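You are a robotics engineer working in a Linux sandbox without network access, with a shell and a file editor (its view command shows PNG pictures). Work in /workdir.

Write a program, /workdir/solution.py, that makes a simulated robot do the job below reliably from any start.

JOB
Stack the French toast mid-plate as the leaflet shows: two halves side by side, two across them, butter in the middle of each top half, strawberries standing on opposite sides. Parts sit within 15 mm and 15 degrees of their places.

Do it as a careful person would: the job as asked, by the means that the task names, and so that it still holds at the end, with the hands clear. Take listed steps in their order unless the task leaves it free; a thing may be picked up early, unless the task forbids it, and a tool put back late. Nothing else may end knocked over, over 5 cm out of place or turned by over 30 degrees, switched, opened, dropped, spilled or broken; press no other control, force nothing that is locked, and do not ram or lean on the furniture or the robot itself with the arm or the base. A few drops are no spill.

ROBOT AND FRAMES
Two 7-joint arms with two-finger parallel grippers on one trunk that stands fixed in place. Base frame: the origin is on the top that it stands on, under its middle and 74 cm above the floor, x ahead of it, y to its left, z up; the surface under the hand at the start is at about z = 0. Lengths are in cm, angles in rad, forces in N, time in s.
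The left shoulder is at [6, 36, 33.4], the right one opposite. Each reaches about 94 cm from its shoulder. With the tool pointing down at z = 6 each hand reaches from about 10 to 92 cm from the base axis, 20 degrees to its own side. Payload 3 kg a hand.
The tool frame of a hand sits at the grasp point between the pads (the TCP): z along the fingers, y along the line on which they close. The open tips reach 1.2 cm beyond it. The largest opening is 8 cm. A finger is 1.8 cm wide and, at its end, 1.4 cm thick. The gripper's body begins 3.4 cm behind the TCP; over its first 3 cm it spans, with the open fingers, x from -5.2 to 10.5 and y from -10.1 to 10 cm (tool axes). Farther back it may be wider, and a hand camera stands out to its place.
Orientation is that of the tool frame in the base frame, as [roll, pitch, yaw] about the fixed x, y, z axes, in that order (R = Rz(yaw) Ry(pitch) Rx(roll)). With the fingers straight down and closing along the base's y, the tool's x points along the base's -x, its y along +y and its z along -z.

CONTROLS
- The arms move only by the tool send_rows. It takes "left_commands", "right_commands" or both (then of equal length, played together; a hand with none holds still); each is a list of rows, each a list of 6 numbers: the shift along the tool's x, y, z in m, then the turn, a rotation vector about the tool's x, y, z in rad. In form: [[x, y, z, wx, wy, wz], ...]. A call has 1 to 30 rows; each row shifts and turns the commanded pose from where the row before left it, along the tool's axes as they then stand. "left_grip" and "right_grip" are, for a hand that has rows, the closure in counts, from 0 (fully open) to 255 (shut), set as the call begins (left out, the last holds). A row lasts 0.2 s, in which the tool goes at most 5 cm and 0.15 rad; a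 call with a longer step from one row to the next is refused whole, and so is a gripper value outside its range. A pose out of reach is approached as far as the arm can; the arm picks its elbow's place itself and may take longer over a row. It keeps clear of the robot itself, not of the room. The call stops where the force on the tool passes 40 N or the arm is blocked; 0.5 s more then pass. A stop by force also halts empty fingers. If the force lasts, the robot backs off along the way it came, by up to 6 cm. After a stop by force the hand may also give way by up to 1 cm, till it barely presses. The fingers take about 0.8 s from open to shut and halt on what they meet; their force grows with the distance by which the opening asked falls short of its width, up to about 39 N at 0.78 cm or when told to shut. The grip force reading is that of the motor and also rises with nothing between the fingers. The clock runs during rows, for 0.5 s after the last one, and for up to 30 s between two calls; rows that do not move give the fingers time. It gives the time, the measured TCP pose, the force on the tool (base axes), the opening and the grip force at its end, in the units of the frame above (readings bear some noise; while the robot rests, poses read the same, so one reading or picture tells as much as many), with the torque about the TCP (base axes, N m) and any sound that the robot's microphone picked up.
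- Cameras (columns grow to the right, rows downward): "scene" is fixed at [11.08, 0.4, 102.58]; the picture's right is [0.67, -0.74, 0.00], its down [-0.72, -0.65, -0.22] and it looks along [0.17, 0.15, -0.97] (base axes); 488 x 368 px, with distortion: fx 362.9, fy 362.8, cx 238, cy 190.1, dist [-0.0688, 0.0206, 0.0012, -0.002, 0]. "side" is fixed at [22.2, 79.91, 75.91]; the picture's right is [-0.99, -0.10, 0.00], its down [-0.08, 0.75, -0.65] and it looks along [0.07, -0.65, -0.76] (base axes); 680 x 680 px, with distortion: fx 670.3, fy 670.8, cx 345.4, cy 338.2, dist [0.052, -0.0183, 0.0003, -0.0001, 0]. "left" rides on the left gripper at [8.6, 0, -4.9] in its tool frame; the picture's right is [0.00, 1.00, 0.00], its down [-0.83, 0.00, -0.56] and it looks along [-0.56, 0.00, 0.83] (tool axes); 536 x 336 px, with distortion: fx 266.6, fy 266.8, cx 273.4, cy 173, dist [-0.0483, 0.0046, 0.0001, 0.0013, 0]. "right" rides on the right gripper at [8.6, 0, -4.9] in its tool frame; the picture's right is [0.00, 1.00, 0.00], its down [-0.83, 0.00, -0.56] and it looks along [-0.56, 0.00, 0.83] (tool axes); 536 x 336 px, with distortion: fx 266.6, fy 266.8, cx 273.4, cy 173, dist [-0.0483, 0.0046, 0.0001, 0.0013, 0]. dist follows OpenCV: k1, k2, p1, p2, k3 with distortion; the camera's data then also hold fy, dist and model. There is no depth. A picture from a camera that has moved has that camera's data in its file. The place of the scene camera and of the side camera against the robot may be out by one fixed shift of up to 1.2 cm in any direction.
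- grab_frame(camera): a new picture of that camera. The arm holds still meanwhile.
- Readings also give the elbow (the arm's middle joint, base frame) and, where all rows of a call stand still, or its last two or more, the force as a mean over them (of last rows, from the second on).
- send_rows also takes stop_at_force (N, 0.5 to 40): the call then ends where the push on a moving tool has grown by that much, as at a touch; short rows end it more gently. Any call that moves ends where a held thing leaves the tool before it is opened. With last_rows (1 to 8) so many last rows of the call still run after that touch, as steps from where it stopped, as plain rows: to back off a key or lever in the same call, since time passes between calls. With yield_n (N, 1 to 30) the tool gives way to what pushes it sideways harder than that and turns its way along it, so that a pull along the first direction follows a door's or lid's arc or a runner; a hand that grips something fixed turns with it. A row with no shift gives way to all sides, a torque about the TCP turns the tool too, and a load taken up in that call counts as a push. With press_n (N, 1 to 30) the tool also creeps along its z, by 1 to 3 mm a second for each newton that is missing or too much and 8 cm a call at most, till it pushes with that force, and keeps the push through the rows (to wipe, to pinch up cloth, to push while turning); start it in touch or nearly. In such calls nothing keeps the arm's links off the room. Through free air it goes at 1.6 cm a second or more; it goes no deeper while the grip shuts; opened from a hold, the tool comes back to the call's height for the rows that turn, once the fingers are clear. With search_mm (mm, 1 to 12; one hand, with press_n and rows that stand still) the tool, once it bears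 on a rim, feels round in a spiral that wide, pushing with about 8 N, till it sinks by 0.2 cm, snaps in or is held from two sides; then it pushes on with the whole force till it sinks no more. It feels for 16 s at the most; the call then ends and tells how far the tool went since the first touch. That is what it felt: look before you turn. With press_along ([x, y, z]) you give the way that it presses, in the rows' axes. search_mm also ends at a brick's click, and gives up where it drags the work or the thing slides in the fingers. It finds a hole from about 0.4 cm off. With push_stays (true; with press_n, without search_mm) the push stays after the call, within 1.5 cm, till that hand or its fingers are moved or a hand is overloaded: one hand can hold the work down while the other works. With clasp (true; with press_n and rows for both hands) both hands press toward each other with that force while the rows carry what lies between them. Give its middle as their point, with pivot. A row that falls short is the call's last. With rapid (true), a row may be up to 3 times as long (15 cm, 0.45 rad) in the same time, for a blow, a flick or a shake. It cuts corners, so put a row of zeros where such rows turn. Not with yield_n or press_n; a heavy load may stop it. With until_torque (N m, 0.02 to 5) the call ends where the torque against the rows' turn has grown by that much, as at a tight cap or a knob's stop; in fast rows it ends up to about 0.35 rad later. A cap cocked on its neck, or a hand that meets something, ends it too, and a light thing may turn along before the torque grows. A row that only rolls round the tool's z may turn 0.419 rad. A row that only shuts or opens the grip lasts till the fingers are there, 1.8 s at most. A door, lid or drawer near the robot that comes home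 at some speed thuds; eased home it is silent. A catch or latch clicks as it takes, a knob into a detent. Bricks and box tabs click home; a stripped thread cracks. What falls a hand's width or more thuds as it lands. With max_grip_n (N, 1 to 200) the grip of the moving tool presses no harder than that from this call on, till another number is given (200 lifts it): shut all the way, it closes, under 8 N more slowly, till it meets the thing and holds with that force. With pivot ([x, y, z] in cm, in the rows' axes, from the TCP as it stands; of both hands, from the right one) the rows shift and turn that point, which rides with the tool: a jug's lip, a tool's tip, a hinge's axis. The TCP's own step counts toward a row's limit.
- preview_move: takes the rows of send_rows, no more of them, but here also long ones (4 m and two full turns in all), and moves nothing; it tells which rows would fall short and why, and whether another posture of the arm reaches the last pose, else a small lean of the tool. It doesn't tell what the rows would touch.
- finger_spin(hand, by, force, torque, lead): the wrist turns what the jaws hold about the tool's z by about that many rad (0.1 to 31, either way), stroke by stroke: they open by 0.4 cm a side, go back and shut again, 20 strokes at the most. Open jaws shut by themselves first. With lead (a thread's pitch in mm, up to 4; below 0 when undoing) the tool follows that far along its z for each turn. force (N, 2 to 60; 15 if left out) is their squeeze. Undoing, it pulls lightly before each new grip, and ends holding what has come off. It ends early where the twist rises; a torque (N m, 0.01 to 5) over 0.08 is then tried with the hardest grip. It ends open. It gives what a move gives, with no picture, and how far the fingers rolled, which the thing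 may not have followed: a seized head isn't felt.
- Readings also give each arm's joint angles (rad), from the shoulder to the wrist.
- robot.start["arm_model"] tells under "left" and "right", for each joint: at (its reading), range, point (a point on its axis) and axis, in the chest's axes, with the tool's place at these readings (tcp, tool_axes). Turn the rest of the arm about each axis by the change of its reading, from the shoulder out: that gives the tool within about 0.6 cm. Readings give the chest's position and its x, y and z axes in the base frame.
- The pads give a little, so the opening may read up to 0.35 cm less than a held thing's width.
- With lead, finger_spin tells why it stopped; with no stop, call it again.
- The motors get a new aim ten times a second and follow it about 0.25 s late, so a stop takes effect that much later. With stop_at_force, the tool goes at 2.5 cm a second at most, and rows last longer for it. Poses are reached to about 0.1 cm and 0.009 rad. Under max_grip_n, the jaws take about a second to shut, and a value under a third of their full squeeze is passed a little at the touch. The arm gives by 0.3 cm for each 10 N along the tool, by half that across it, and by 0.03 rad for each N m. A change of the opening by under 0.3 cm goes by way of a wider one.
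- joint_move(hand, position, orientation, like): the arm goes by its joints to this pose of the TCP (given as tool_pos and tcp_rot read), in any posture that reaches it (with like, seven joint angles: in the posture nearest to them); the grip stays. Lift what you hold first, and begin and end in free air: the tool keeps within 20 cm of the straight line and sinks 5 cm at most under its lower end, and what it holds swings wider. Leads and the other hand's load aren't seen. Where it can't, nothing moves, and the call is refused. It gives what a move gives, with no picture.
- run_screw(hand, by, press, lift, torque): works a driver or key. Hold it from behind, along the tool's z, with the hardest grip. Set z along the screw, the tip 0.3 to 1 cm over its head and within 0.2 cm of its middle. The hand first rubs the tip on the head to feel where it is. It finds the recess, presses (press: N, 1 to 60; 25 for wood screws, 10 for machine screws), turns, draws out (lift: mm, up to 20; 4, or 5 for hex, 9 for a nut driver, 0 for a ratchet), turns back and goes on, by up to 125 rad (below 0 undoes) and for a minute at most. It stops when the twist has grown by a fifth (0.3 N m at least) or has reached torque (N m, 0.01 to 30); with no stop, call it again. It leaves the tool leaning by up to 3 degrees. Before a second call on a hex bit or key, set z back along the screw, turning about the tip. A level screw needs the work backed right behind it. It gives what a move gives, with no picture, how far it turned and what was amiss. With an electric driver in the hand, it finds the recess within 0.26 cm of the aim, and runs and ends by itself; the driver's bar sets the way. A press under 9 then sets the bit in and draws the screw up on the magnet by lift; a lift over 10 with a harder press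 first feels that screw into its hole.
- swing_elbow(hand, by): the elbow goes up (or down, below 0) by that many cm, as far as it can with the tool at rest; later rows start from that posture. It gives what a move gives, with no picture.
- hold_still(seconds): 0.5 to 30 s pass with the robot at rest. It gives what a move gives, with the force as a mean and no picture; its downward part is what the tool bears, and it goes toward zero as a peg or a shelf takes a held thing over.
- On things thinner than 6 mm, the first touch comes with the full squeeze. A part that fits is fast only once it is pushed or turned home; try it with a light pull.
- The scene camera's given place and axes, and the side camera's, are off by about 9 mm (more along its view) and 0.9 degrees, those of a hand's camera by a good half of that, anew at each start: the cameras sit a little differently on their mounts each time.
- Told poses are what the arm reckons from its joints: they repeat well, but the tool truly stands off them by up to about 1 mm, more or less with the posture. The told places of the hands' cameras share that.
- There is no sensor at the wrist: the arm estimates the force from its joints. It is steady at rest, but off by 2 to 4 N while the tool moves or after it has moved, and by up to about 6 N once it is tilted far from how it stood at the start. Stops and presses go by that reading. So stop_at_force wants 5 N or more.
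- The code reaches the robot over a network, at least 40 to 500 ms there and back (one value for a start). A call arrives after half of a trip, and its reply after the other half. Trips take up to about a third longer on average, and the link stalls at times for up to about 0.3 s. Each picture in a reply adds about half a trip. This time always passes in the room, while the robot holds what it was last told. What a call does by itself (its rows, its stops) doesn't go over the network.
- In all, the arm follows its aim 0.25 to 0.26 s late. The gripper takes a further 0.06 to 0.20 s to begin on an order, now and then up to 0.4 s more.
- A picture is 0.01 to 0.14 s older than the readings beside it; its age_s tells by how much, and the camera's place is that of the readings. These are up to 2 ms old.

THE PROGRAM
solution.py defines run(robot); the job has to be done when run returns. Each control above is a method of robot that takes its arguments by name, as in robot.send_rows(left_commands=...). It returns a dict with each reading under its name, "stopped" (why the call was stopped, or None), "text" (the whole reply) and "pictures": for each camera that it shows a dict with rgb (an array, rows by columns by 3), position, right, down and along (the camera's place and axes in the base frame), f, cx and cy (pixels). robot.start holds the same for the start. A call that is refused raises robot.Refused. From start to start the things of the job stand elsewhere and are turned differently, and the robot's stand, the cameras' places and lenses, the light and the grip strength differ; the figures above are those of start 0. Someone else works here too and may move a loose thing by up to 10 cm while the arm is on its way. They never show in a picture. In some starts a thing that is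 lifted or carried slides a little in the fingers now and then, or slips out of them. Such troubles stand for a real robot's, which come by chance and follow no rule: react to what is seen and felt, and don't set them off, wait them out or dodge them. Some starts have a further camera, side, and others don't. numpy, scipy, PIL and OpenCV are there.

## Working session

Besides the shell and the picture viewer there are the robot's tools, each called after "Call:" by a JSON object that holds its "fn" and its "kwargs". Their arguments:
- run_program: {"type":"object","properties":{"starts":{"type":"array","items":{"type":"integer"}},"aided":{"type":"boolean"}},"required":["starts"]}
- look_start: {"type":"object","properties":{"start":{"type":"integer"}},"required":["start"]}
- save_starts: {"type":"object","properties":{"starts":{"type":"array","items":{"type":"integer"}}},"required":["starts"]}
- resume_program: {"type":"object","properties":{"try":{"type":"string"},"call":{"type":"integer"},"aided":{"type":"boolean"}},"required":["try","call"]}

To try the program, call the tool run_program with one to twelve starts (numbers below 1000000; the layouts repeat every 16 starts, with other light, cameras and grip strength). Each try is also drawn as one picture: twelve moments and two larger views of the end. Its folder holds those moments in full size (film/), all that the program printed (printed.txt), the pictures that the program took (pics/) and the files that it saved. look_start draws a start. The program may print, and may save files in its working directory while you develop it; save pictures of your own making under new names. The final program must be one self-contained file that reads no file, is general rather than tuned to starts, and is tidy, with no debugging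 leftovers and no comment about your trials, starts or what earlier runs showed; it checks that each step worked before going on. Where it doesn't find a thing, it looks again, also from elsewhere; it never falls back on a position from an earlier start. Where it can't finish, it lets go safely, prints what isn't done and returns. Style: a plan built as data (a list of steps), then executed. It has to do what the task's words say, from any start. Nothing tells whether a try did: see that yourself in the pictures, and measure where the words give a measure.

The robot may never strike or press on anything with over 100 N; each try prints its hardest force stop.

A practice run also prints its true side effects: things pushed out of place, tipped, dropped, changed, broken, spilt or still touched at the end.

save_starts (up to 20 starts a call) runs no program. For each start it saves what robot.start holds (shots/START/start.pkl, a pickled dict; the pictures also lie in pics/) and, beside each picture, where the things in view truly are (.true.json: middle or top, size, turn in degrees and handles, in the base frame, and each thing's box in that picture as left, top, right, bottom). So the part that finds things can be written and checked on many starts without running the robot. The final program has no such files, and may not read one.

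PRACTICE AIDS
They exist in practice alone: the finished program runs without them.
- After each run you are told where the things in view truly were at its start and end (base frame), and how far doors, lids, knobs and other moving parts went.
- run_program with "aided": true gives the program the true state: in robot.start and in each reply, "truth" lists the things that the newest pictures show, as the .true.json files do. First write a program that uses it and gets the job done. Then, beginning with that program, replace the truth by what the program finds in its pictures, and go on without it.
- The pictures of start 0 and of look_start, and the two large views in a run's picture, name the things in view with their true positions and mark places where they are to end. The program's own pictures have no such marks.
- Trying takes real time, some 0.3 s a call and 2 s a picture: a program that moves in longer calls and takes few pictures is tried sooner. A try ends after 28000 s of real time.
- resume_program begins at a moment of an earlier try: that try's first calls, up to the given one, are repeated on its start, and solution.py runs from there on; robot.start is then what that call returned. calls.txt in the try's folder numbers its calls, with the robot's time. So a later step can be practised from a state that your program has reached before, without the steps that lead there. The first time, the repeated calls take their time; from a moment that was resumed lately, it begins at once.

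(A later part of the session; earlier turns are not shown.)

Call:
{"fn": "run_program", "kwargs": {"starts": [96,98,100,101,103,104,106,107,110,111], "aided": false}}

```text
start 96: the program ran to its end; ended at 718 s after 444 calls; force stops 0; side effects: none; picture: runs/021_start96/film.png
truly, at the start (base frame, cm): breakfast plate middle [29.1, 12.6, 1.1], turned -81.0 degrees; french toast half middle [36.5, 50.7, 1.6], turned -133.0 degrees; french toast half middle [34.3, 37.1, 1.6], turned -134.0 degrees; butter piece middle [29.8, -25.3, 0.8], turned -111.0 degrees; hulled strawberry middle [27.5, -7.9, 3.0], turned 53.0 degrees; french toast half middle [28.6, 42.8, 1.6], turned -136.0 degrees; french toast half middle [42.2, 45.0, 1.6], turned -137.0 degrees; butter piece middle [15.8, -9.4, 0.8], turned -14.0 degrees; hulled strawberry middle [19.6, -25.2, 1.3], turned 117.0 degrees; serving leaflet middle [62.0, 23.0, 13.3], turned -90.0 degrees; orange napkin middle [52.0, -8.6, 0.7], its own corners [[38.8, -12.5, 0.1], [64.5, -13.5, 0.1], [65.1, -0.2, 0.1], [38.9, -2.7, 0.1]], 46% lying open; large skillet middle [41.3, 49.9, 3.6], turned -135.0 degrees; garnish board middle [26.2, -13.0, 0.6], turned 0.0 degrees
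truly, at the end (base frame, cm): breakfast plate middle [29.1, 12.6, 1.1], turned -81.0 degrees; french toast half middle [31.8, 12.7, 1.6], turned -90.0 degrees; french toast half middle [29.2, 10.0, 3.8], turned -180.0 degrees; butter piece middle [29.0, 15.4, 5.7], turned -90.0 degrees; hulled strawberry middle [29.0, 4.9, 2.3], turned -90.0 degrees; french toast half middle [28.9, 15.4, 3.8], turned 180.0 degrees; french toast half middle [26.3, 12.7, 1.6], turned -90.0 degrees; butter piece middle [29.1, 10.0, 5.7], turned 0.0 degrees; hulled strawberry middle [29.0, 20.5, 2.3], turned -159.0 degrees; folded yellow t-shirt middle [41.5, -65.5, 3.1], turned -89.0 degrees; folded yellow t-shirt middle [42.5, -65.0, 1.0], turned -91.0 degrees; teal t-shirt middle [13.9, -65.9, 3.3], its own corners (two of the hem, then the upper outer ends) [[18.4, -65.3, 0.3], [14.3, -64.6, 0.1], [9.2, -58.7, 0.1], [15.8, -76.1, 0.1]], the middle of its top edge [8.5, -67.3, 0.7], 21% lying open; large skillet middle [41.3, 49.9, 3.6], turned -135.0 degrees
The French toast is stacked.

start 98: the program ran to its end; ended at 664 s after 396 calls; force stops 0; side effects: none; picture: runs/021_start98/film.png
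truly, at the start (base frame, cm): breakfast plate middle [32.6, 14.4, 1.1], turned -93.0 degrees; french toast half middle [36.5, 50.7, 1.6], turned -133.0 degrees; french toast half middle [34.3, 37.1, 1.6], turned -134.0 degrees; butter piece middle [15.2, 9.8, 0.8], turned 113.0 degrees; hulled strawberry middle [18.9, -24.7, 1.8], turned 88.0 degrees; french toast half middle [28.6, 42.8, 1.6], turned -136.0 degrees; french toast half middle [42.2, 45.0, 1.6], turned -137.0 degrees; butter piece middle [13.6, -9.0, 0.8], turned 129.0 degrees; hulled strawberry middle [20.3, -17.4, 3.0], turned 176.0 degrees; serving leaflet middle [63.0, 26.7, 13.3], turned -89.0 degrees; large skillet middle [41.3, 49.9, 3.6], turned -135.0 degrees; orange napkin middle [52.0, -8.6, 0.7], its own corners [[38.8, -12.5, 0.1], [64.5, -13.5, 0.1], [65.1, -0.2, 0.1], [38.9, -2.7, 0.1]], 46% lying open; striped towel middle [50.9, -32.3, 0.5], its own corners [[43.3, -18.0, 0.1], [42.4, -46.3, 0.1], [62.6, -46.4, 0.1], [60.4, -17.9, 0.1]], 48% lying open
truly, at the end (base frame, cm): breakfast plate middle [32.6, 14.4, 1.1], turned -93.0 degrees; french toast half middle [32.7, 11.8, 3.8], turned -180.0 degrees; french toast half middle [35.4, 14.5, 1.6], turned 90.0 degrees; butter piece middle [32.6, 11.7, 5.7], turned 90.0 degrees; hulled strawberry middle [32.6, 22.7, 2.3], turned 90.0 degrees; french toast half middle [32.6, 17.1, 3.8], turned 180.0 degrees; french toast half middle [30.0, 14.4, 1.6], turned -90.0 degrees; butter piece middle [32.7, 17.2, 5.7], turned 90.0 degrees; hulled strawberry middle [32.6, 6.6, 2.3], turned 28.0 degrees; folded yellow t-shirt middle [41.5, -65.5, 3.1], turned -89.0 degrees; folded yellow t-shirt middle [42.5, -65.0, 1.0], turned -91.0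 degrees; teal t-shirt middle [13.9, -65.9, 3.3], its own corners (two of the hem, then the upper outer ends) [[18.4, -65.3, 0.3], [14.3, -64.6, 0.1], [9.2, -58.7, 0.1], [15.8, -76.1, 0.1]], the middle of its top edge [8.5, -67.3, 0.7], 21% lying open; large skillet middle [41.3, 49.9, 3.6], turned -135.0 degrees
The French toast is stacked.

start 100: the program ran to its end; ended at 680 s after 434 calls; force stops 0; side effects: none; picture: runs/021_start100/film.png
truly, at the start (base frame, cm): breakfast plate middle [27.1, 5.5, 1.1], turned -98.0 degrees; french toast half middle [36.5, 40.7, 1.6], turned -134.0 degrees; french toast half middle [34.3, 27.1, 1.6], turned -134.0 degrees; butter piece middle [35.1, -25.0, 0.8], turned -135.0 degrees; hulled strawberry middle [13.6, -21.7, 1.8], turned 14.0 degrees; french toast half middle [28.6, 32.8, 1.6], turned -136.0 degrees; french toast half middle [42.2, 35.0, 1.6], turned -137.0 degrees; butter piece middle [29.5, -12.2, 0.8], turned -177.0 degrees; hulled strawberry middle [16.1, -18.6, 1.3], turned 87.0 degrees; serving leaflet middle [62.4, 14.2, 13.3], turned -93.0 degrees; large skillet middle [41.4, 39.9, 3.6], turned -135.0 degrees; orange napkin middle [52.0, -18.6, 0.7], its own corners [[38.8, -22.6, 0.1], [64.5, -23.5, 0.1], [65.1, -10.2, 0.1], [38.9, -12.8, 0.1]], 46% lying open; striped towel middle [50.9, -42.3, 0.5], its own corners [[43.3, -28.0, 0.1], [42.4, -56.3, 0.1], [62.6, -56.4, 0.1], [60.4, -27.9, 0.1]], 48% lying open
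truly, at the end (base frame, cm): breakfast plate middle [27.1, 5.5, 1.1], turned -98.0 degrees; french toast half middle [27.1, 2.9, 3.8], turned -180.0 degrees; french toast half middle [29.9, 5.6, 1.6], turned -90.0 degrees; butter piece middle [27.1, 8.2, 5.7], turned -179.0 degrees; hulled strawberry middle [27.2, -2.2, 2.3], turned -106.0 degrees; french toast half middle [27.1, 8.3, 3.8], turned 180.0 degrees; french toast half middle [24.4, 5.6, 1.6], turned -90.0 degrees; butter piece middle [27.0, 2.8, 5.7], turned -180.0 degrees; hulled strawberry middle [27.1, 13.2, 2.3], turned -89.0 degrees; folded yellow t-shirt middle [41.5, -75.5, 3.1], turned -89.0 degrees; folded yellow t-shirt middle [42.5, -75.1, 1.0], turned -91.0 degrees; teal t-shirt middle [13.9, -75.9, 3.3], its own corners (two of the hem, then the upper outer ends) [[18.4, -75.3, 0.3], [14.3, -74.7, 0.1], [9.2, -68.7, 0.1], [15.8, -86.1, 0.1]], the middle of its top edge [8.5, -77.3, 0.7], 21% lying open; large skillet middle [41.4, 39.9, 3.6], turned -135.0 degrees; striped towel middle [50.9, -42.3, 0.5], its own corners [[43.3, -28.0, 0.1], [42.4, -56.3, 0.1], [62.6, -56.4, 0.1], [60.4, -27.9, 0.1]], 48% lying open
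The French toast is stacked.

start 101: the program ran to its end; ended at 774 s after 394 calls; force stops 0; side effects: none; picture: runs/021_start101/film.png
truly, at the start (base frame, cm): breakfast plate middle [31.4, 16.1, 1.1], turned -89.0 degrees; french toast half middle [36.5, 50.7, 1.6], turned -134.0 degrees; french toast half middle [34.3, 37.1, 1.6], turned -134.0 degrees; butter piece middle [26.6, -18.6, 2.0], turned 82.0 degrees; hulled strawberry middle [14.4, -17.9, 1.8], turned 131.0 degrees; french toast half middle [28.6, 42.8, 1.6], turned -136.0 degrees; french toast half middle [42.2, 45.0, 1.6], turned -137.0 degrees; butter piece middle [13.4, 3.1, 0.8], turned -139.0 degrees; hulled strawberry middle [35.1, -27.4, 1.8], turned 26.0 degrees; large skillet middle [41.4, 49.9, 3.6], turned -135.0 degrees; orange napkin middle [52.0, -8.6, 0.7], its own corners [[38.8, -12.6, 0.1], [64.5, -13.5, 0.1], [65.1, -0.2, 0.1], [38.9, -2.8, 0.1]], 46% lying open; serving leaflet middle [62.6, 22.3, 13.3], turned -92.0 degrees
truly, at the end (base frame, cm): breakfast plate middle [31.4, 16.1, 1.1], turned -89.0 degrees; french toast half middle [33.9, 16.1, 1.6], turned -90.0 degrees; french toast half middle [31.2, 13.3, 3.8], turned -180.0 degrees; butter piece middle [31.3, 18.9, 5.7], turned 90.0 degrees; hulled strawberry middle [31.2, 24.1, 2.3], turned 122.0 degrees; french toast half middle [31.3, 18.7, 3.8], turned -180.0 degrees; french toast half middle [28.5, 16.4, 1.6], turned -90.0 degrees; butter piece middle [31.3, 13.3, 5.7], turned -180.0 degrees; hulled strawberry middle [31.2, 8.4, 2.3], turned -68.0 degrees; folded yellow t-shirt middle [41.5, -65.5, 3.1], turned -89.0 degrees; folded yellow t-shirt middle [42.5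, -65.1, 1.0], turned -91.0 degrees; large skillet middle [41.4, 49.9, 3.6], turned -135.0 degrees; teal t-shirt middle [13.9, -65.9, 3.3], its own corners (two of the hem, then the upper outer ends) [[18.4, -65.3, 0.3], [14.3, -64.7, 0.1], [9.2, -58.7, 0.1], [15.8, -76.1, 0.1]], the middle of its top edge [8.5, -67.3, 0.7], 21% lying open
The French toast is stacked.

start 103: the program ran to its end; ended at 755 s after 479 calls; force stops 0; side effects: none; picture: runs/021_start103/film.png
truly, at the start (base frame, cm): breakfast plate middle [30.5, 4.6, 1.1], turned -90.0 degrees; french toast half middle [36.5, 40.7, 1.6], turned -133.0 degrees; french toast half middle [34.3, 27.1, 1.6], turned -134.0 degrees; butter piece middle [24.4, -15.4, 2.0], turned -112.0 degrees; hulled strawberry middle [23.0, -35.9, 1.3], turned -26.0 degrees; french toast half middle [28.6, 32.8, 1.6], turned -136.0 degrees; french toast half middle [42.2, 35.0, 1.6], turned -137.0 degrees; butter piece middle [35.1, -14.6, 0.8], turned -97.0 degrees; hulled strawberry middle [16.1, -12.1, 1.8], turned -142.0 degrees; orange napkin middle [52.0, -18.6, 0.7], its own corners [[38.8, -22.5, 0.1], [64.5, -23.5, 0.1], [65.1, -10.2, 0.1], [38.9, -12.7, 0.1]], 46% lying open; serving leaflet middle [62.2, 12.2, 13.3], turned -88.0 degrees; large skillet middle [41.3, 39.9, 3.6], turned -135.0 degrees; garnish board middle [23.4, -23.1, 0.6], turned -11.0 degrees; striped towel middle [50.9, -42.3, 0.5], its own corners [[43.3, -28.0, 0.1], [42.4, -56.3, 0.1], [62.6, -56.4, 0.1], [60.4, -27.9, 0.1]], 48% lying open
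truly, at the end (base frame, cm): breakfast plate middle [30.5, 4.6, 1.1], turned -90.0 degrees; french toast half middle [30.3, 2.0, 3.8], turned 180.0 degrees; french toast half middle [33.1, 4.8, 1.6], turned -90.0 degrees; butter piece middle [30.7, 7.4, 5.7], turned -89.0 degrees; hulled strawberry middle [30.3, 12.5, 2.3], turned 23.0 degrees; french toast half middle [30.5, 7.4, 3.8], turned 180.0 degrees; french toast half middle [27.6, 4.7, 1.6], turned -90.0 degrees; butter piece middle [30.7, 2.0, 5.7], turned -90.0 degrees; hulled strawberry middle [30.4, -3.2, 2.3], turned -76.0 degrees; folded yellow t-shirt middle [41.5, -75.5, 3.1], turned -89.0 degrees; folded yellow t-shirt middle [42.5, -75.0, 1.0], turned -91.0 degrees; teal t-shirt middle [13.9, -75.9, 3.3], its own corners (two of the hem, then the upper outer ends) [[18.4, -75.3, 0.3], [14.3, -74.6, 0.1], [9.2, -68.7, 0.1], [15.8, -86.1, 0.1]], the middle of its top edge [8.5, -77.3, 0.7], 21% lying open; large skillet middle [41.3, 39.9, 3.6], turned -135.0 degrees; striped towel middle [50.9, -42.3, 0.5], its own corners [[43.3, -28.0, 0.1], [42.4, -56.3, 0.1], [62.6, -56.4, 0.1], [60.4, -27.9, 0.1]], 48% lying open
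Setback in the step 'stand a strawberry on the right': the strawberry does not seem to be where it was
The French toast is stacked.

start 104: the program ran to its end; ended at 777 s after 475 calls; force stops 0; side effects: none; picture: runs/021_start104/film.png
truly, at the start (base frame, cm): breakfast plate middle [32.0, 13.5, 1.1], turned -90.0 degrees; french toast half middle [36.5, 50.7, 1.6], turned -133.0 degrees; french toast half middle [34.3, 37.1, 1.6], turned -134.0 degrees; butter piece middle [32.9, -13.8, 2.0], turned 133.0 degrees; hulled strawberry middle [14.9, 10.5, 1.8], turned -77.0 degrees; french toast half middle [28.6, 42.8, 1.6], turned -136.0 degrees; french toast half middle [42.2, 45.0, 1.6], turned -137.0 degrees; butter piece middle [15.6, -22.4, 0.8], turned 143.0 degrees; hulled strawberry middle [17.4, 0.1, 1.3], turned 8.0 degrees; serving leaflet middle [62.4, 23.1, 13.3], turned -87.0 degrees; large skillet middle [41.3, 49.9, 3.6], turned -135.0 degrees; orange napkin middle [52.0, -8.6, 0.7], its own corners [[38.8, -12.5, 0.1], [64.5, -13.5, 0.1], [65.1, -0.2, 0.1], [38.9, -2.7, 0.1]], 46% lying open
truly, at the end (base frame, cm): breakfast plate middle [32.0, 13.5, 1.1], turned -90.0 degrees; french toast half middle [34.6, 13.6, 1.6], turned -90.0 degrees; french toast half middle [32.1, 10.8, 3.8], turned -180.0 degrees; butter piece middle [32.0, 10.9, 5.7], turned 90.0 degrees; hulled strawberry middle [32.0, 5.8, 2.3], turned -63.0 degrees; french toast half middle [31.9, 16.3, 3.8], turned -180.0 degrees; french toast half middle [29.2, 13.7, 1.6], turned -90.0 degrees; butter piece middle [31.9, 16.2, 5.7], turned -180.0 degrees; hulled strawberry middle [32.0, 21.3, 2.3], turned -76.0 degrees; folded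 yellow t-shirt middle [41.5, -65.5, 3.1], turned -89.0 degrees; folded yellow t-shirt middle [42.5, -65.0, 1.0], turned -91.0 degrees; large skillet middle [41.3, 49.9, 3.6], turned -135.0 degrees; teal t-shirt middle [13.9, -65.9, 3.3], its own corners (two of the hem, then the upper outer ends) [[18.4, -65.3, 0.3], [14.3, -64.6, 0.1], [9.2, -58.7, 0.1], [15.8, -76.1, 0.1]], the middle of its top edge [8.5, -67.3, 0.7], 21% lying open
Setback in the step 'set down the far bottom half': stopped in row 8 (left hand): the held thing left the tool; the commanded pose is now the measured
The French toast is stacked.

start 106: the program ran to its end; ended at 772 s after 428 calls; force stops 0; side effects: none; picture: runs/021_start106/film.png
truly, at the start (base frame, cm): breakfast plate middle [30.5, 12.9, 1.1], turned -92.0 degrees; french toast half middle [36.5, 50.7, 1.6], turned -133.0 degrees; french toast half middle [34.3, 37.1, 1.6], turned -134.0 degrees; butter piece middle [28.2, -5.9, 2.0], turned 102.0 degrees; hulled strawberry middle [15.0, -20.9, 1.8], turned -117.0 degrees; french toast half middle [28.6, 42.8, 1.6], turned -136.0 degrees; french toast half middle [42.2, 45.0, 1.6], turned -137.0 degrees; butter piece middle [14.2, -14.8, 0.8], turned -15.0 degrees; hulled strawberry middle [13.9, -8.2, 1.8], turned -166.0 degrees; serving leaflet middle [62.8, 25.2, 13.3], turned -91.0 degrees; large skillet middle [41.3, 49.9, 3.6], turned -135.0 degrees; orange napkin middle [52.0, -8.6, 0.7], its own corners [[38.8, -12.5, 0.1], [64.5, -13.5, 0.1], [65.1, -0.2, 0.1], [38.9, -2.7, 0.1]], 46% lying open
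truly, at the end (base frame, cm): breakfast plate middle [30.5, 12.9, 1.1], turned -92.0 degrees; french toast half middle [30.3, 15.7, 3.8], turned -180.0 degrees; french toast half middle [33.0, 12.9, 1.6], turned 90.0 degrees; butter piece middle [30.5, 10.2, 5.7], turned 90.0 degrees; hulled strawberry middle [30.5, 20.9, 2.3], turned -86.0 degrees; french toast half middle [30.4, 10.3, 3.8], turned -180.0 degrees; french toast half middle [27.7, 13.0, 1.6], turned -90.0 degrees; butter piece middle [30.3, 15.6, 5.7], turned 0.0 degrees; hulled strawberry middle [30.3, 5.1, 2.3], turned 80.0 degrees; folded yellow t-shirt middle [41.5, -65.5, 3.1], turned -89.0 degrees; folded yellow t-shirt middle [42.5, -65.0, 1.0], turned -91.0 degrees; teal t-shirt middle [13.9, -65.9, 3.3], its own corners (two of the hem, then the upper outer ends) [[18.4, -65.3, 0.3], [14.3, -64.6, 0.1], [9.2, -58.7, 0.1], [15.8, -76.1, 0.1]], the middle of its top edge [8.5, -67.3, 0.7], 21% lying open; large skillet middle [41.3, 49.9, 3.6], turned -135.0 degrees
Setback in the step 'set down the far bottom half': the toast half does not seem to be where it was
Setback in the step 'lay butter on the right top half': the butter does not seem to be where it was
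The French toast is stacked.

start 107: the program ran to its end; ended at 737 s after 387 calls; force stops 0; side effects: none; picture: runs/021_start107/film.png
truly, at the start (base frame, cm): breakfast plate middle [32.7, 3.0, 1.1], turned -92.0 degrees; french toast half middle [36.5, 40.7, 1.6], turned -134.0 degrees; french toast half middle [34.3, 27.1, 1.6], turned -134.0 degrees; butter piece middle [12.9, -13.6, 0.8], turned 35.0 degrees; hulled strawberry middle [31.1, -20.3, 3.0], turned -46.0 degrees; french toast half middle [28.6, 32.8, 1.6], turned -136.0 degrees; french toast half middle [42.2, 35.0, 1.6], turned -137.0 degrees; butter piece middle [22.5, -23.9, 2.0], turned 62.0 degrees; hulled strawberry middle [12.8, -21.1, 1.8], turned 13.0 degrees; serving leaflet middle [62.1, 13.8, 13.3], turned -93.0 degrees; orange napkin middle [52.0, -18.6, 0.7], its own corners [[38.8, -22.6, 0.1], [64.5, -23.5, 0.1], [65.1, -10.2, 0.1], [38.9, -12.8, 0.1]], 46% lying open; large skillet middle [41.4, 39.9, 3.6], turned -135.0 degrees; striped towel middle [50.9, -42.3, 0.5], its own corners [[43.3, -28.0, 0.1], [42.4, -56.3, 0.1], [62.6, -56.4, 0.1], [60.4, -27.9, 0.1]], 48% lying open
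truly, at the end (base frame, cm): breakfast plate middle [32.7, 3.0, 1.1], turned -92.0 degrees; french toast half middle [35.4, 3.0, 1.6], turned 90.0 degrees; french toast half middle [30.0, 2.9, 1.6], turned -90.0 degrees; butter piece middle [32.7, 5.7, 5.7], turned 0.0 degrees; hulled strawberry middle [32.7, -4.7, 2.3], turned 91.0 degrees; french toast half middle [32.8, 5.8, 3.8], turned -180.0 degrees; french toast half middle [32.8, 0.4, 3.8], turned 180.0 degrees; butter piece middle [32.6, 0.4, 5.7], turned 90.0 degrees; hulled strawberry middle [32.6, 10.8, 2.3], turned 46.0 degrees; folded yellow t-shirt middle [41.5, -75.5, 3.1], turned -89.0 degrees; folded yellow t-shirt middle [42.5, -75.1, 1.0], turned -91.0 degrees; teal t-shirt middle [13.9, -75.9, 3.3], its own corners (two of the hem, then the upper outer ends) [[18.4, -75.3, 0.3], [14.3, -74.7, 0.1], [9.2, -68.7, 0.1], [15.8, -86.1, 0.1]], the middle of its top edge [8.5, -77.3, 0.7], 21% lying open; large skillet middle [41.4, 39.9, 3.6], turned -135.0 degrees; striped towel middle [50.9, -42.3, 0.5], its own corners [[43.3, -28.0, 0.1], [42.4, -56.3, 0.1], [62.6, -56.4, 0.1], [60.4, -27.9, 0.1]], 48% lying open
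The French toast is stacked.

start 110: the program ran to its end; ended at 684 s after 388 calls; force stops 0; side effects: none; picture: runs/021_start110/film.png
truly, at the start (base frame, cm): breakfast plate middle [29.7, 16.3, 1.1], turned -93.0 degrees; french toast half middle [36.5, 50.7, 1.6], turned -134.0 degrees; french toast half middle [34.3, 37.1, 1.6], turned -134.0 degrees; butter piece middle [23.2, -22.0, 2.0], turned -53.0 degrees; hulled strawberry middle [27.7, -14.0, 3.0], turned 98.0 degrees; french toast half middle [28.6, 42.8, 1.6], turned -136.0 degrees; french toast half middle [42.2, 45.0, 1.6], turned -137.0 degrees; butter piece middle [35.5, -8.4, 0.8], turned 174.0 degrees; hulled strawberry middle [13.9, -16.9, 1.8], turned 124.0 degrees; orange napkin middle [52.0, -8.6, 0.7], its own corners [[38.8, -12.6, 0.1], [64.5, -13.5, 0.1], [65.1, -0.2, 0.1], [38.9, -2.8, 0.1]], 46% lying open; large skillet middle [41.4, 49.9, 3.6], turned -135.0 degrees; serving leaflet middle [62.5, 28.1, 13.3], turned -92.0 degrees; striped towel middle [50.9, -32.3, 0.5], its own corners [[43.3, -18.0, 0.1], [42.4, -46.3, 0.1], [62.6, -46.4, 0.1], [60.4, -17.9, 0.1]], 48% lying open; garnish board middle [25.2, -13.8, 0.6], turned 0.0 degrees
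truly, at the end (base frame, cm): breakfast plate middle [29.7, 16.3, 1.1], turned -93.0 degrees; french toast half middle [32.2, 16.3, 1.6], turned -90.0 degrees; french toast half middle [29.6, 13.5, 3.8], turned -180.0 degrees; butter piece middle [29.6, 18.9, 5.7], turned 0.0 degrees; hulled strawberry middle [29.7, 8.4, 2.3], turned -32.0 degrees; french toast half middle [29.6, 18.9, 3.8], turned 180.0 degrees; french toast half middle [27.0, 16.0, 1.6], turned 90.0 degrees; butter piece middle [29.8, 13.5, 5.7], turned 180.0 degrees; hulled strawberry middle [29.7, 24.1, 2.3], turned 106.0 degrees; folded yellow t-shirt middle [41.5, -65.5, 3.1], turned -89.0 degrees; folded yellow t-shirt middle [42.5, -65.1, 1.0], turned -91.0 degrees; teal t-shirt middle [13.9, -65.9, 3.3], its own corners (two of the hem, then the upper outer ends) [[18.4, -65.3, 0.3], [14.3, -64.7, 0.1], [9.2, -58.7, 0.1], [15.8, -76.1, 0.1]], the middle of its top edge [8.5, -67.3, 0.7], 21% lying open; large skillet middle [41.4, 49.9, 3.6], turned -135.0 degrees
The French toast is stacked.

start 111: the program ran to its end; ended at 753 s after 433 calls; force stops 0; side effects: none; picture: runs/021_start111/film.png
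truly, at the start (base frame, cm): breakfast plate middle [32.6, 13.2, 1.1], turned -98.0 degrees; french toast half middle [36.5, 50.7, 1.6], turned -133.0 degrees; french toast half middle [34.3, 37.1, 1.6], turned -134.0 degrees; butter piece middle [32.9, -16.2, 2.0], turned 171.0 degrees; hulled strawberry middle [20.3, -4.8, 3.0], turned 168.0 degrees; french toast half middle [28.6, 42.8, 1.6], turned -136.0 degrees; french toast half middle [42.2, 45.0, 1.6], turned -137.0 degrees; butter piece middle [22.3, -22.8, 1.4], turned 99.0 degrees; hulled strawberry middle [14.4, -23.1, 1.8], turned 94.0 degrees; serving leaflet middle [62.0, 25.4, 13.3], turned -90.0 degrees; orange napkin middle [52.0, -8.6, 0.7], its own corners [[38.8, -12.5, 0.1], [64.5, -13.5, 0.1], [65.1, -0.2, 0.1], [38.9, -2.7, 0.1]], 46% lying open; large skillet middle [41.3, 49.9, 3.6], turned -135.0 degrees
truly, at the end (base frame, cm): breakfast plate middle [32.6, 13.2, 1.1], turned -98.0 degrees; french toast half middle [32.7, 15.7, 3.8], turned -180.0 degrees; french toast half middle [35.3, 13.2, 1.6], turned 90.0 degrees; butter piece middle [32.6, 10.3, 5.7], turned -180.0 degrees; hulled strawberry middle [32.5, 5.2, 2.3], turned -61.0 degrees; french toast half middle [32.7, 10.4, 3.8], turned -180.0 degrees; french toast half middle [29.9, 13.3, 1.6], turned -90.0 degrees; butter piece middle [32.6, 15.7, 5.7], turned 0.0 degrees; hulled strawberry middle [32.6, 21.0, 2.3], turned 123.0 degrees; folded yellow t-shirt middle [41.5, -65.5, 3.1], turned -89.0 degrees; folded yellow t-shirt middle [42.5, -65.0, 1.0], turned -91.0 degrees; teal t-shirt middle [13.9, -65.9, 3.3], its own corners (two of the hem, then the upper outer ends) [[18.4, -65.3, 0.3], [14.3, -64.6, 0.1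], [9.2, -58.7, 0.1], [15.8, -76.1, 0.1]], the middle of its top edge [8.5, -67.3, 0.7], 21% lying open; large skillet middle [41.3, 49.9, 3.6], turned -135.0 degrees
Setback in the step 'set down the right top half': the toast half does not seem to be where it was
The French toast is stacked.
```

```bash
cd /workdir && python3 dev/dig.py 021 | grep -v "CARRY" | cut -c1-150; grep -h "sound\|heard\|thud" runs/02[01]*/log.txt | cut -c1-220 | head
```

```text
== 021_start100 cpu 79 wall 533 calls 434 pics 94
STEP push the far bottom half home 0
 obs 17 DENIED butter [ 29.57 -12.2 0.8 ] yaw 3 tilt 0 d 0.35 moved 0.06
STEP set down the left top half 0
 # 184 joint_move REFUSED it found no way there; nothing moved
STEP stand a strawberry on the left 0
STEP stand a strawberry on the left 1
 SURPRISE inspect 0.42 [84, 85] seen 96 unseen 0 bad 0 shift [ 0.51 0.28 -0.15] strawb [ 26. -17.5 3. ] yaw -60 tilt 0 d 0.00
== 021_start101 cpu 67 wall 531 calls 394 pics 86
STEP set down the near bottom half 0
 SURPRISE inspect 0.23 [14, 15] seen 96 unseen 0 bad 0 shift [-0.13 0.31 0.01] toast [27.58 16.02 1.6 ] yaw 90 tilt 0 d 0.00
== 021_start103 cpu 90 wall 580 calls 479 pics 107
STEP set down the far bottom half 0
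 SURPRISE inspect 0.23 [20, 21] seen 96 unseen 0 bad 0 shift [-0.17 0.28 -0. ] toast [34. 4.67 1.6 ] yaw 90 tilt 0 d 0.00
STEP set down the left top half 0
 SURPRISE confirm 0.24 [45] seen 48 unseen 0 bad 0 shift [ 0.09 -0.3 -0.12] toast [28.45 32.78 1.6 ] yaw 44 tilt 0 d 0.12
STEP lay butter on the right top half 0
 SURPRISE inspect 0.30 [64, 65] seen 96 unseen 0 bad 0 shift [ 0.33 0.22 -0.17] butter [30.35 1.97 5.7 ] yaw 90 tilt 0 d 0.00
STEP stand a strawberry on the right 0
 SURPRISE confirm 1.00 [76] seen 48 unseen 0 bad 48 shift [-0. -0.02 -0. ] strawb [ 16.04 -12.12 1.8 ] yaw 2 tilt 0 d 0.17
 TROUBLE the strawberry does not seem to be where it was
STEP stand a strawberry on the right 1
 SURPRISE inspect 1.00 [77, 78] seen 96 unseen 0 bad 96 shift [ 0. -0.04 -0.01] strawb [ 16.04 -12.12 1.8 ] yaw 2 tilt 0 d 0.17
 obs 45 NEW strawb [16.6 -2.74 1.8 ] yaw 5 tilt 0 d 0.21 
 obs 45 GONE strawb [ 16.04 -12.12 1.8 ] yaw 2 tilt 0 d 0.17
STEP stand a strawberry on the left 0
 SURPRISE inspect 0.24 [87, 88] seen 96 unseen 0 bad 0 shift [ 0.23 -0.2 -0.15] strawb [ 22.75 -35.71 1.41] yaw -9 tilt 108 d 0.09
STEP stand a strawberry on the left 1
 SURPRISE inspect 0.32 [97, 98] seen 96 unseen 0 bad 0 shift [ 0.4 -0.21 0.03] strawb [ 24.5 -17.5 3. ] yaw -120 tilt 0 d 0.00
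== 021_start104 cpu 80 wall 587 calls 475 pics 100
STEP set down the far bottom half 0
 TROUBLE stopped in row 8 (left hand): the held thing left the tool; the commanded pose is now the measured one
 obs 9 NEW toast [36.45 50.82 1.6 ] yaw 47 tilt 0 d 0.15 
STEP stand a strawberry on the left 0
STEP stand a strawberry on the left 1
 SURPRISE inspect 0.45 [90, 91] seen 96 unseen 0 bad 0 shift [-0.32 0.56 0.05] strawb [24.5 -7. 3. ] yaw 30 tilt 0 d 0.00
== 021_start106 cpu 77 wall 570 calls 428 pics 95
STEP set down the far bottom half 0
 SURPRISE confirm 1.00 [18] seen 39 unseen 9 bad 39 shift [-0.3 0.15 -0.04] toast [36.41 50.76 1.6 ] yaw 47 tilt 0 d 0.15
 TROUBLE the toast half does not seem to be where it was
STEP set down the left top half 0
 SURPRISE inspect 1.00 [43, 44] seen 96 unseen 0 bad 96 shift [-0.42 0.43 0.02] toast [36.41 50.76 1.6 ] yaw 47 tilt 0 d 0.15
 obs 25 NEW toast [40.67 46.82 1.6 ] yaw 46 tilt 0 d 0.14 
 obs 25 GONE toast [36.41 50.76 1.6 ] yaw 47 tilt 0 d 0.15
STEP lay butter on the right top half 0
 SURPRISE confirm 0.83 [68] seen 48 unseen 0 bad 40 shift [ 0.03 -0.08 -0.07] butter [ 14.16 -14.79 0.8 ] yaw 75 tilt 0 d 0.10
 TROUBLE the butter does not seem to be where it was
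STEP lay butter on the left top half 0
 SURPRISE confirm 0.83 [78] seen 48 unseen 0 bad 40 shift [ 0.08 -0.08 -0.07] butter [ 14.15 -14.78 0.8 ] yaw 75 tilt 0 d 0.11
== 021_start107 cpu 66 wall 531 calls 387 pics 84
STEP set down the left top half 0
 # 184 joint_move REFUSED it found no way there; nothing moved
STEP lay butter on the left top half 0
 SURPRISE confirm 0.23 [67] seen 48 unseen 0 bad 0 shift [0.26 0.17 0.12] butter [ 12.86 -13.52 0.8 ] yaw 36 tilt 0 d 0.12
== 021_start110 cpu 65 wall 489 calls 388 pics 84
STEP stand a strawberry on the left 0
 SURPRISE confirm 0.24 [79] seen 48 unseen 0 bad 0 shift [-0.05 -0.33 -0.09] strawb [ 13.92 -16.98 1.8 ] yaw 3 tilt 0 d 0.15
== 021_start111 cpu 78 wall 558 calls 433 pics 94
STEP set down the right top half 0
 SURPRISE confirm 1.00 [37] seen 48 unseen 0 bad 48 shift [0.07 0.27 0. ] toast [36.53 50.64 1.6 ] yaw 46 tilt 0 d 0.15
 TROUBLE the toast half does not seem to be where it was
STEP set down the right top half 1
 obs 21 NEW toast [41.33 45.19 1.6 ] yaw 57 tilt 0 d 0.36 
 obs 21 GONE toast [36.53 50.64 1.6 ] yaw 46 tilt 0 d 0.15
STEP lay butter on the left top half 0
 SURPRISE inspect 0.25 [68, 69] seen 89 unseen 7 bad 2 shift [0.07 0.08 0.35] butter [ 22.27 -22.85 0.8 ] yaw 8 tilt 0 d 0.33
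== 021_start96 cpu 79 wall 542 calls 444 pics 94
STEP stand a strawberry on the left 0
STEP stand a strawberry on the left 1
 SURPRISE inspect 0.33 [84, 85] seen 96 unseen 0 bad 0 shift [ 0.46 -0.05 -0.1 ] strawb [ 27.5 -10. 3. ] yaw -90 tilt 0 d 0.00
== 021_start98 cpu 65 wall 512 calls 396 pics 86
STEP stand a strawberry on the left 0
 SURPRISE inspect 0.33 [80, 81] seen 81 unseen 15 bad 5 shift [ 0.04 0.45 -0.16] strawb [32.62 22.23 2.3 ] yaw 0 tilt 0 d 0.00
```

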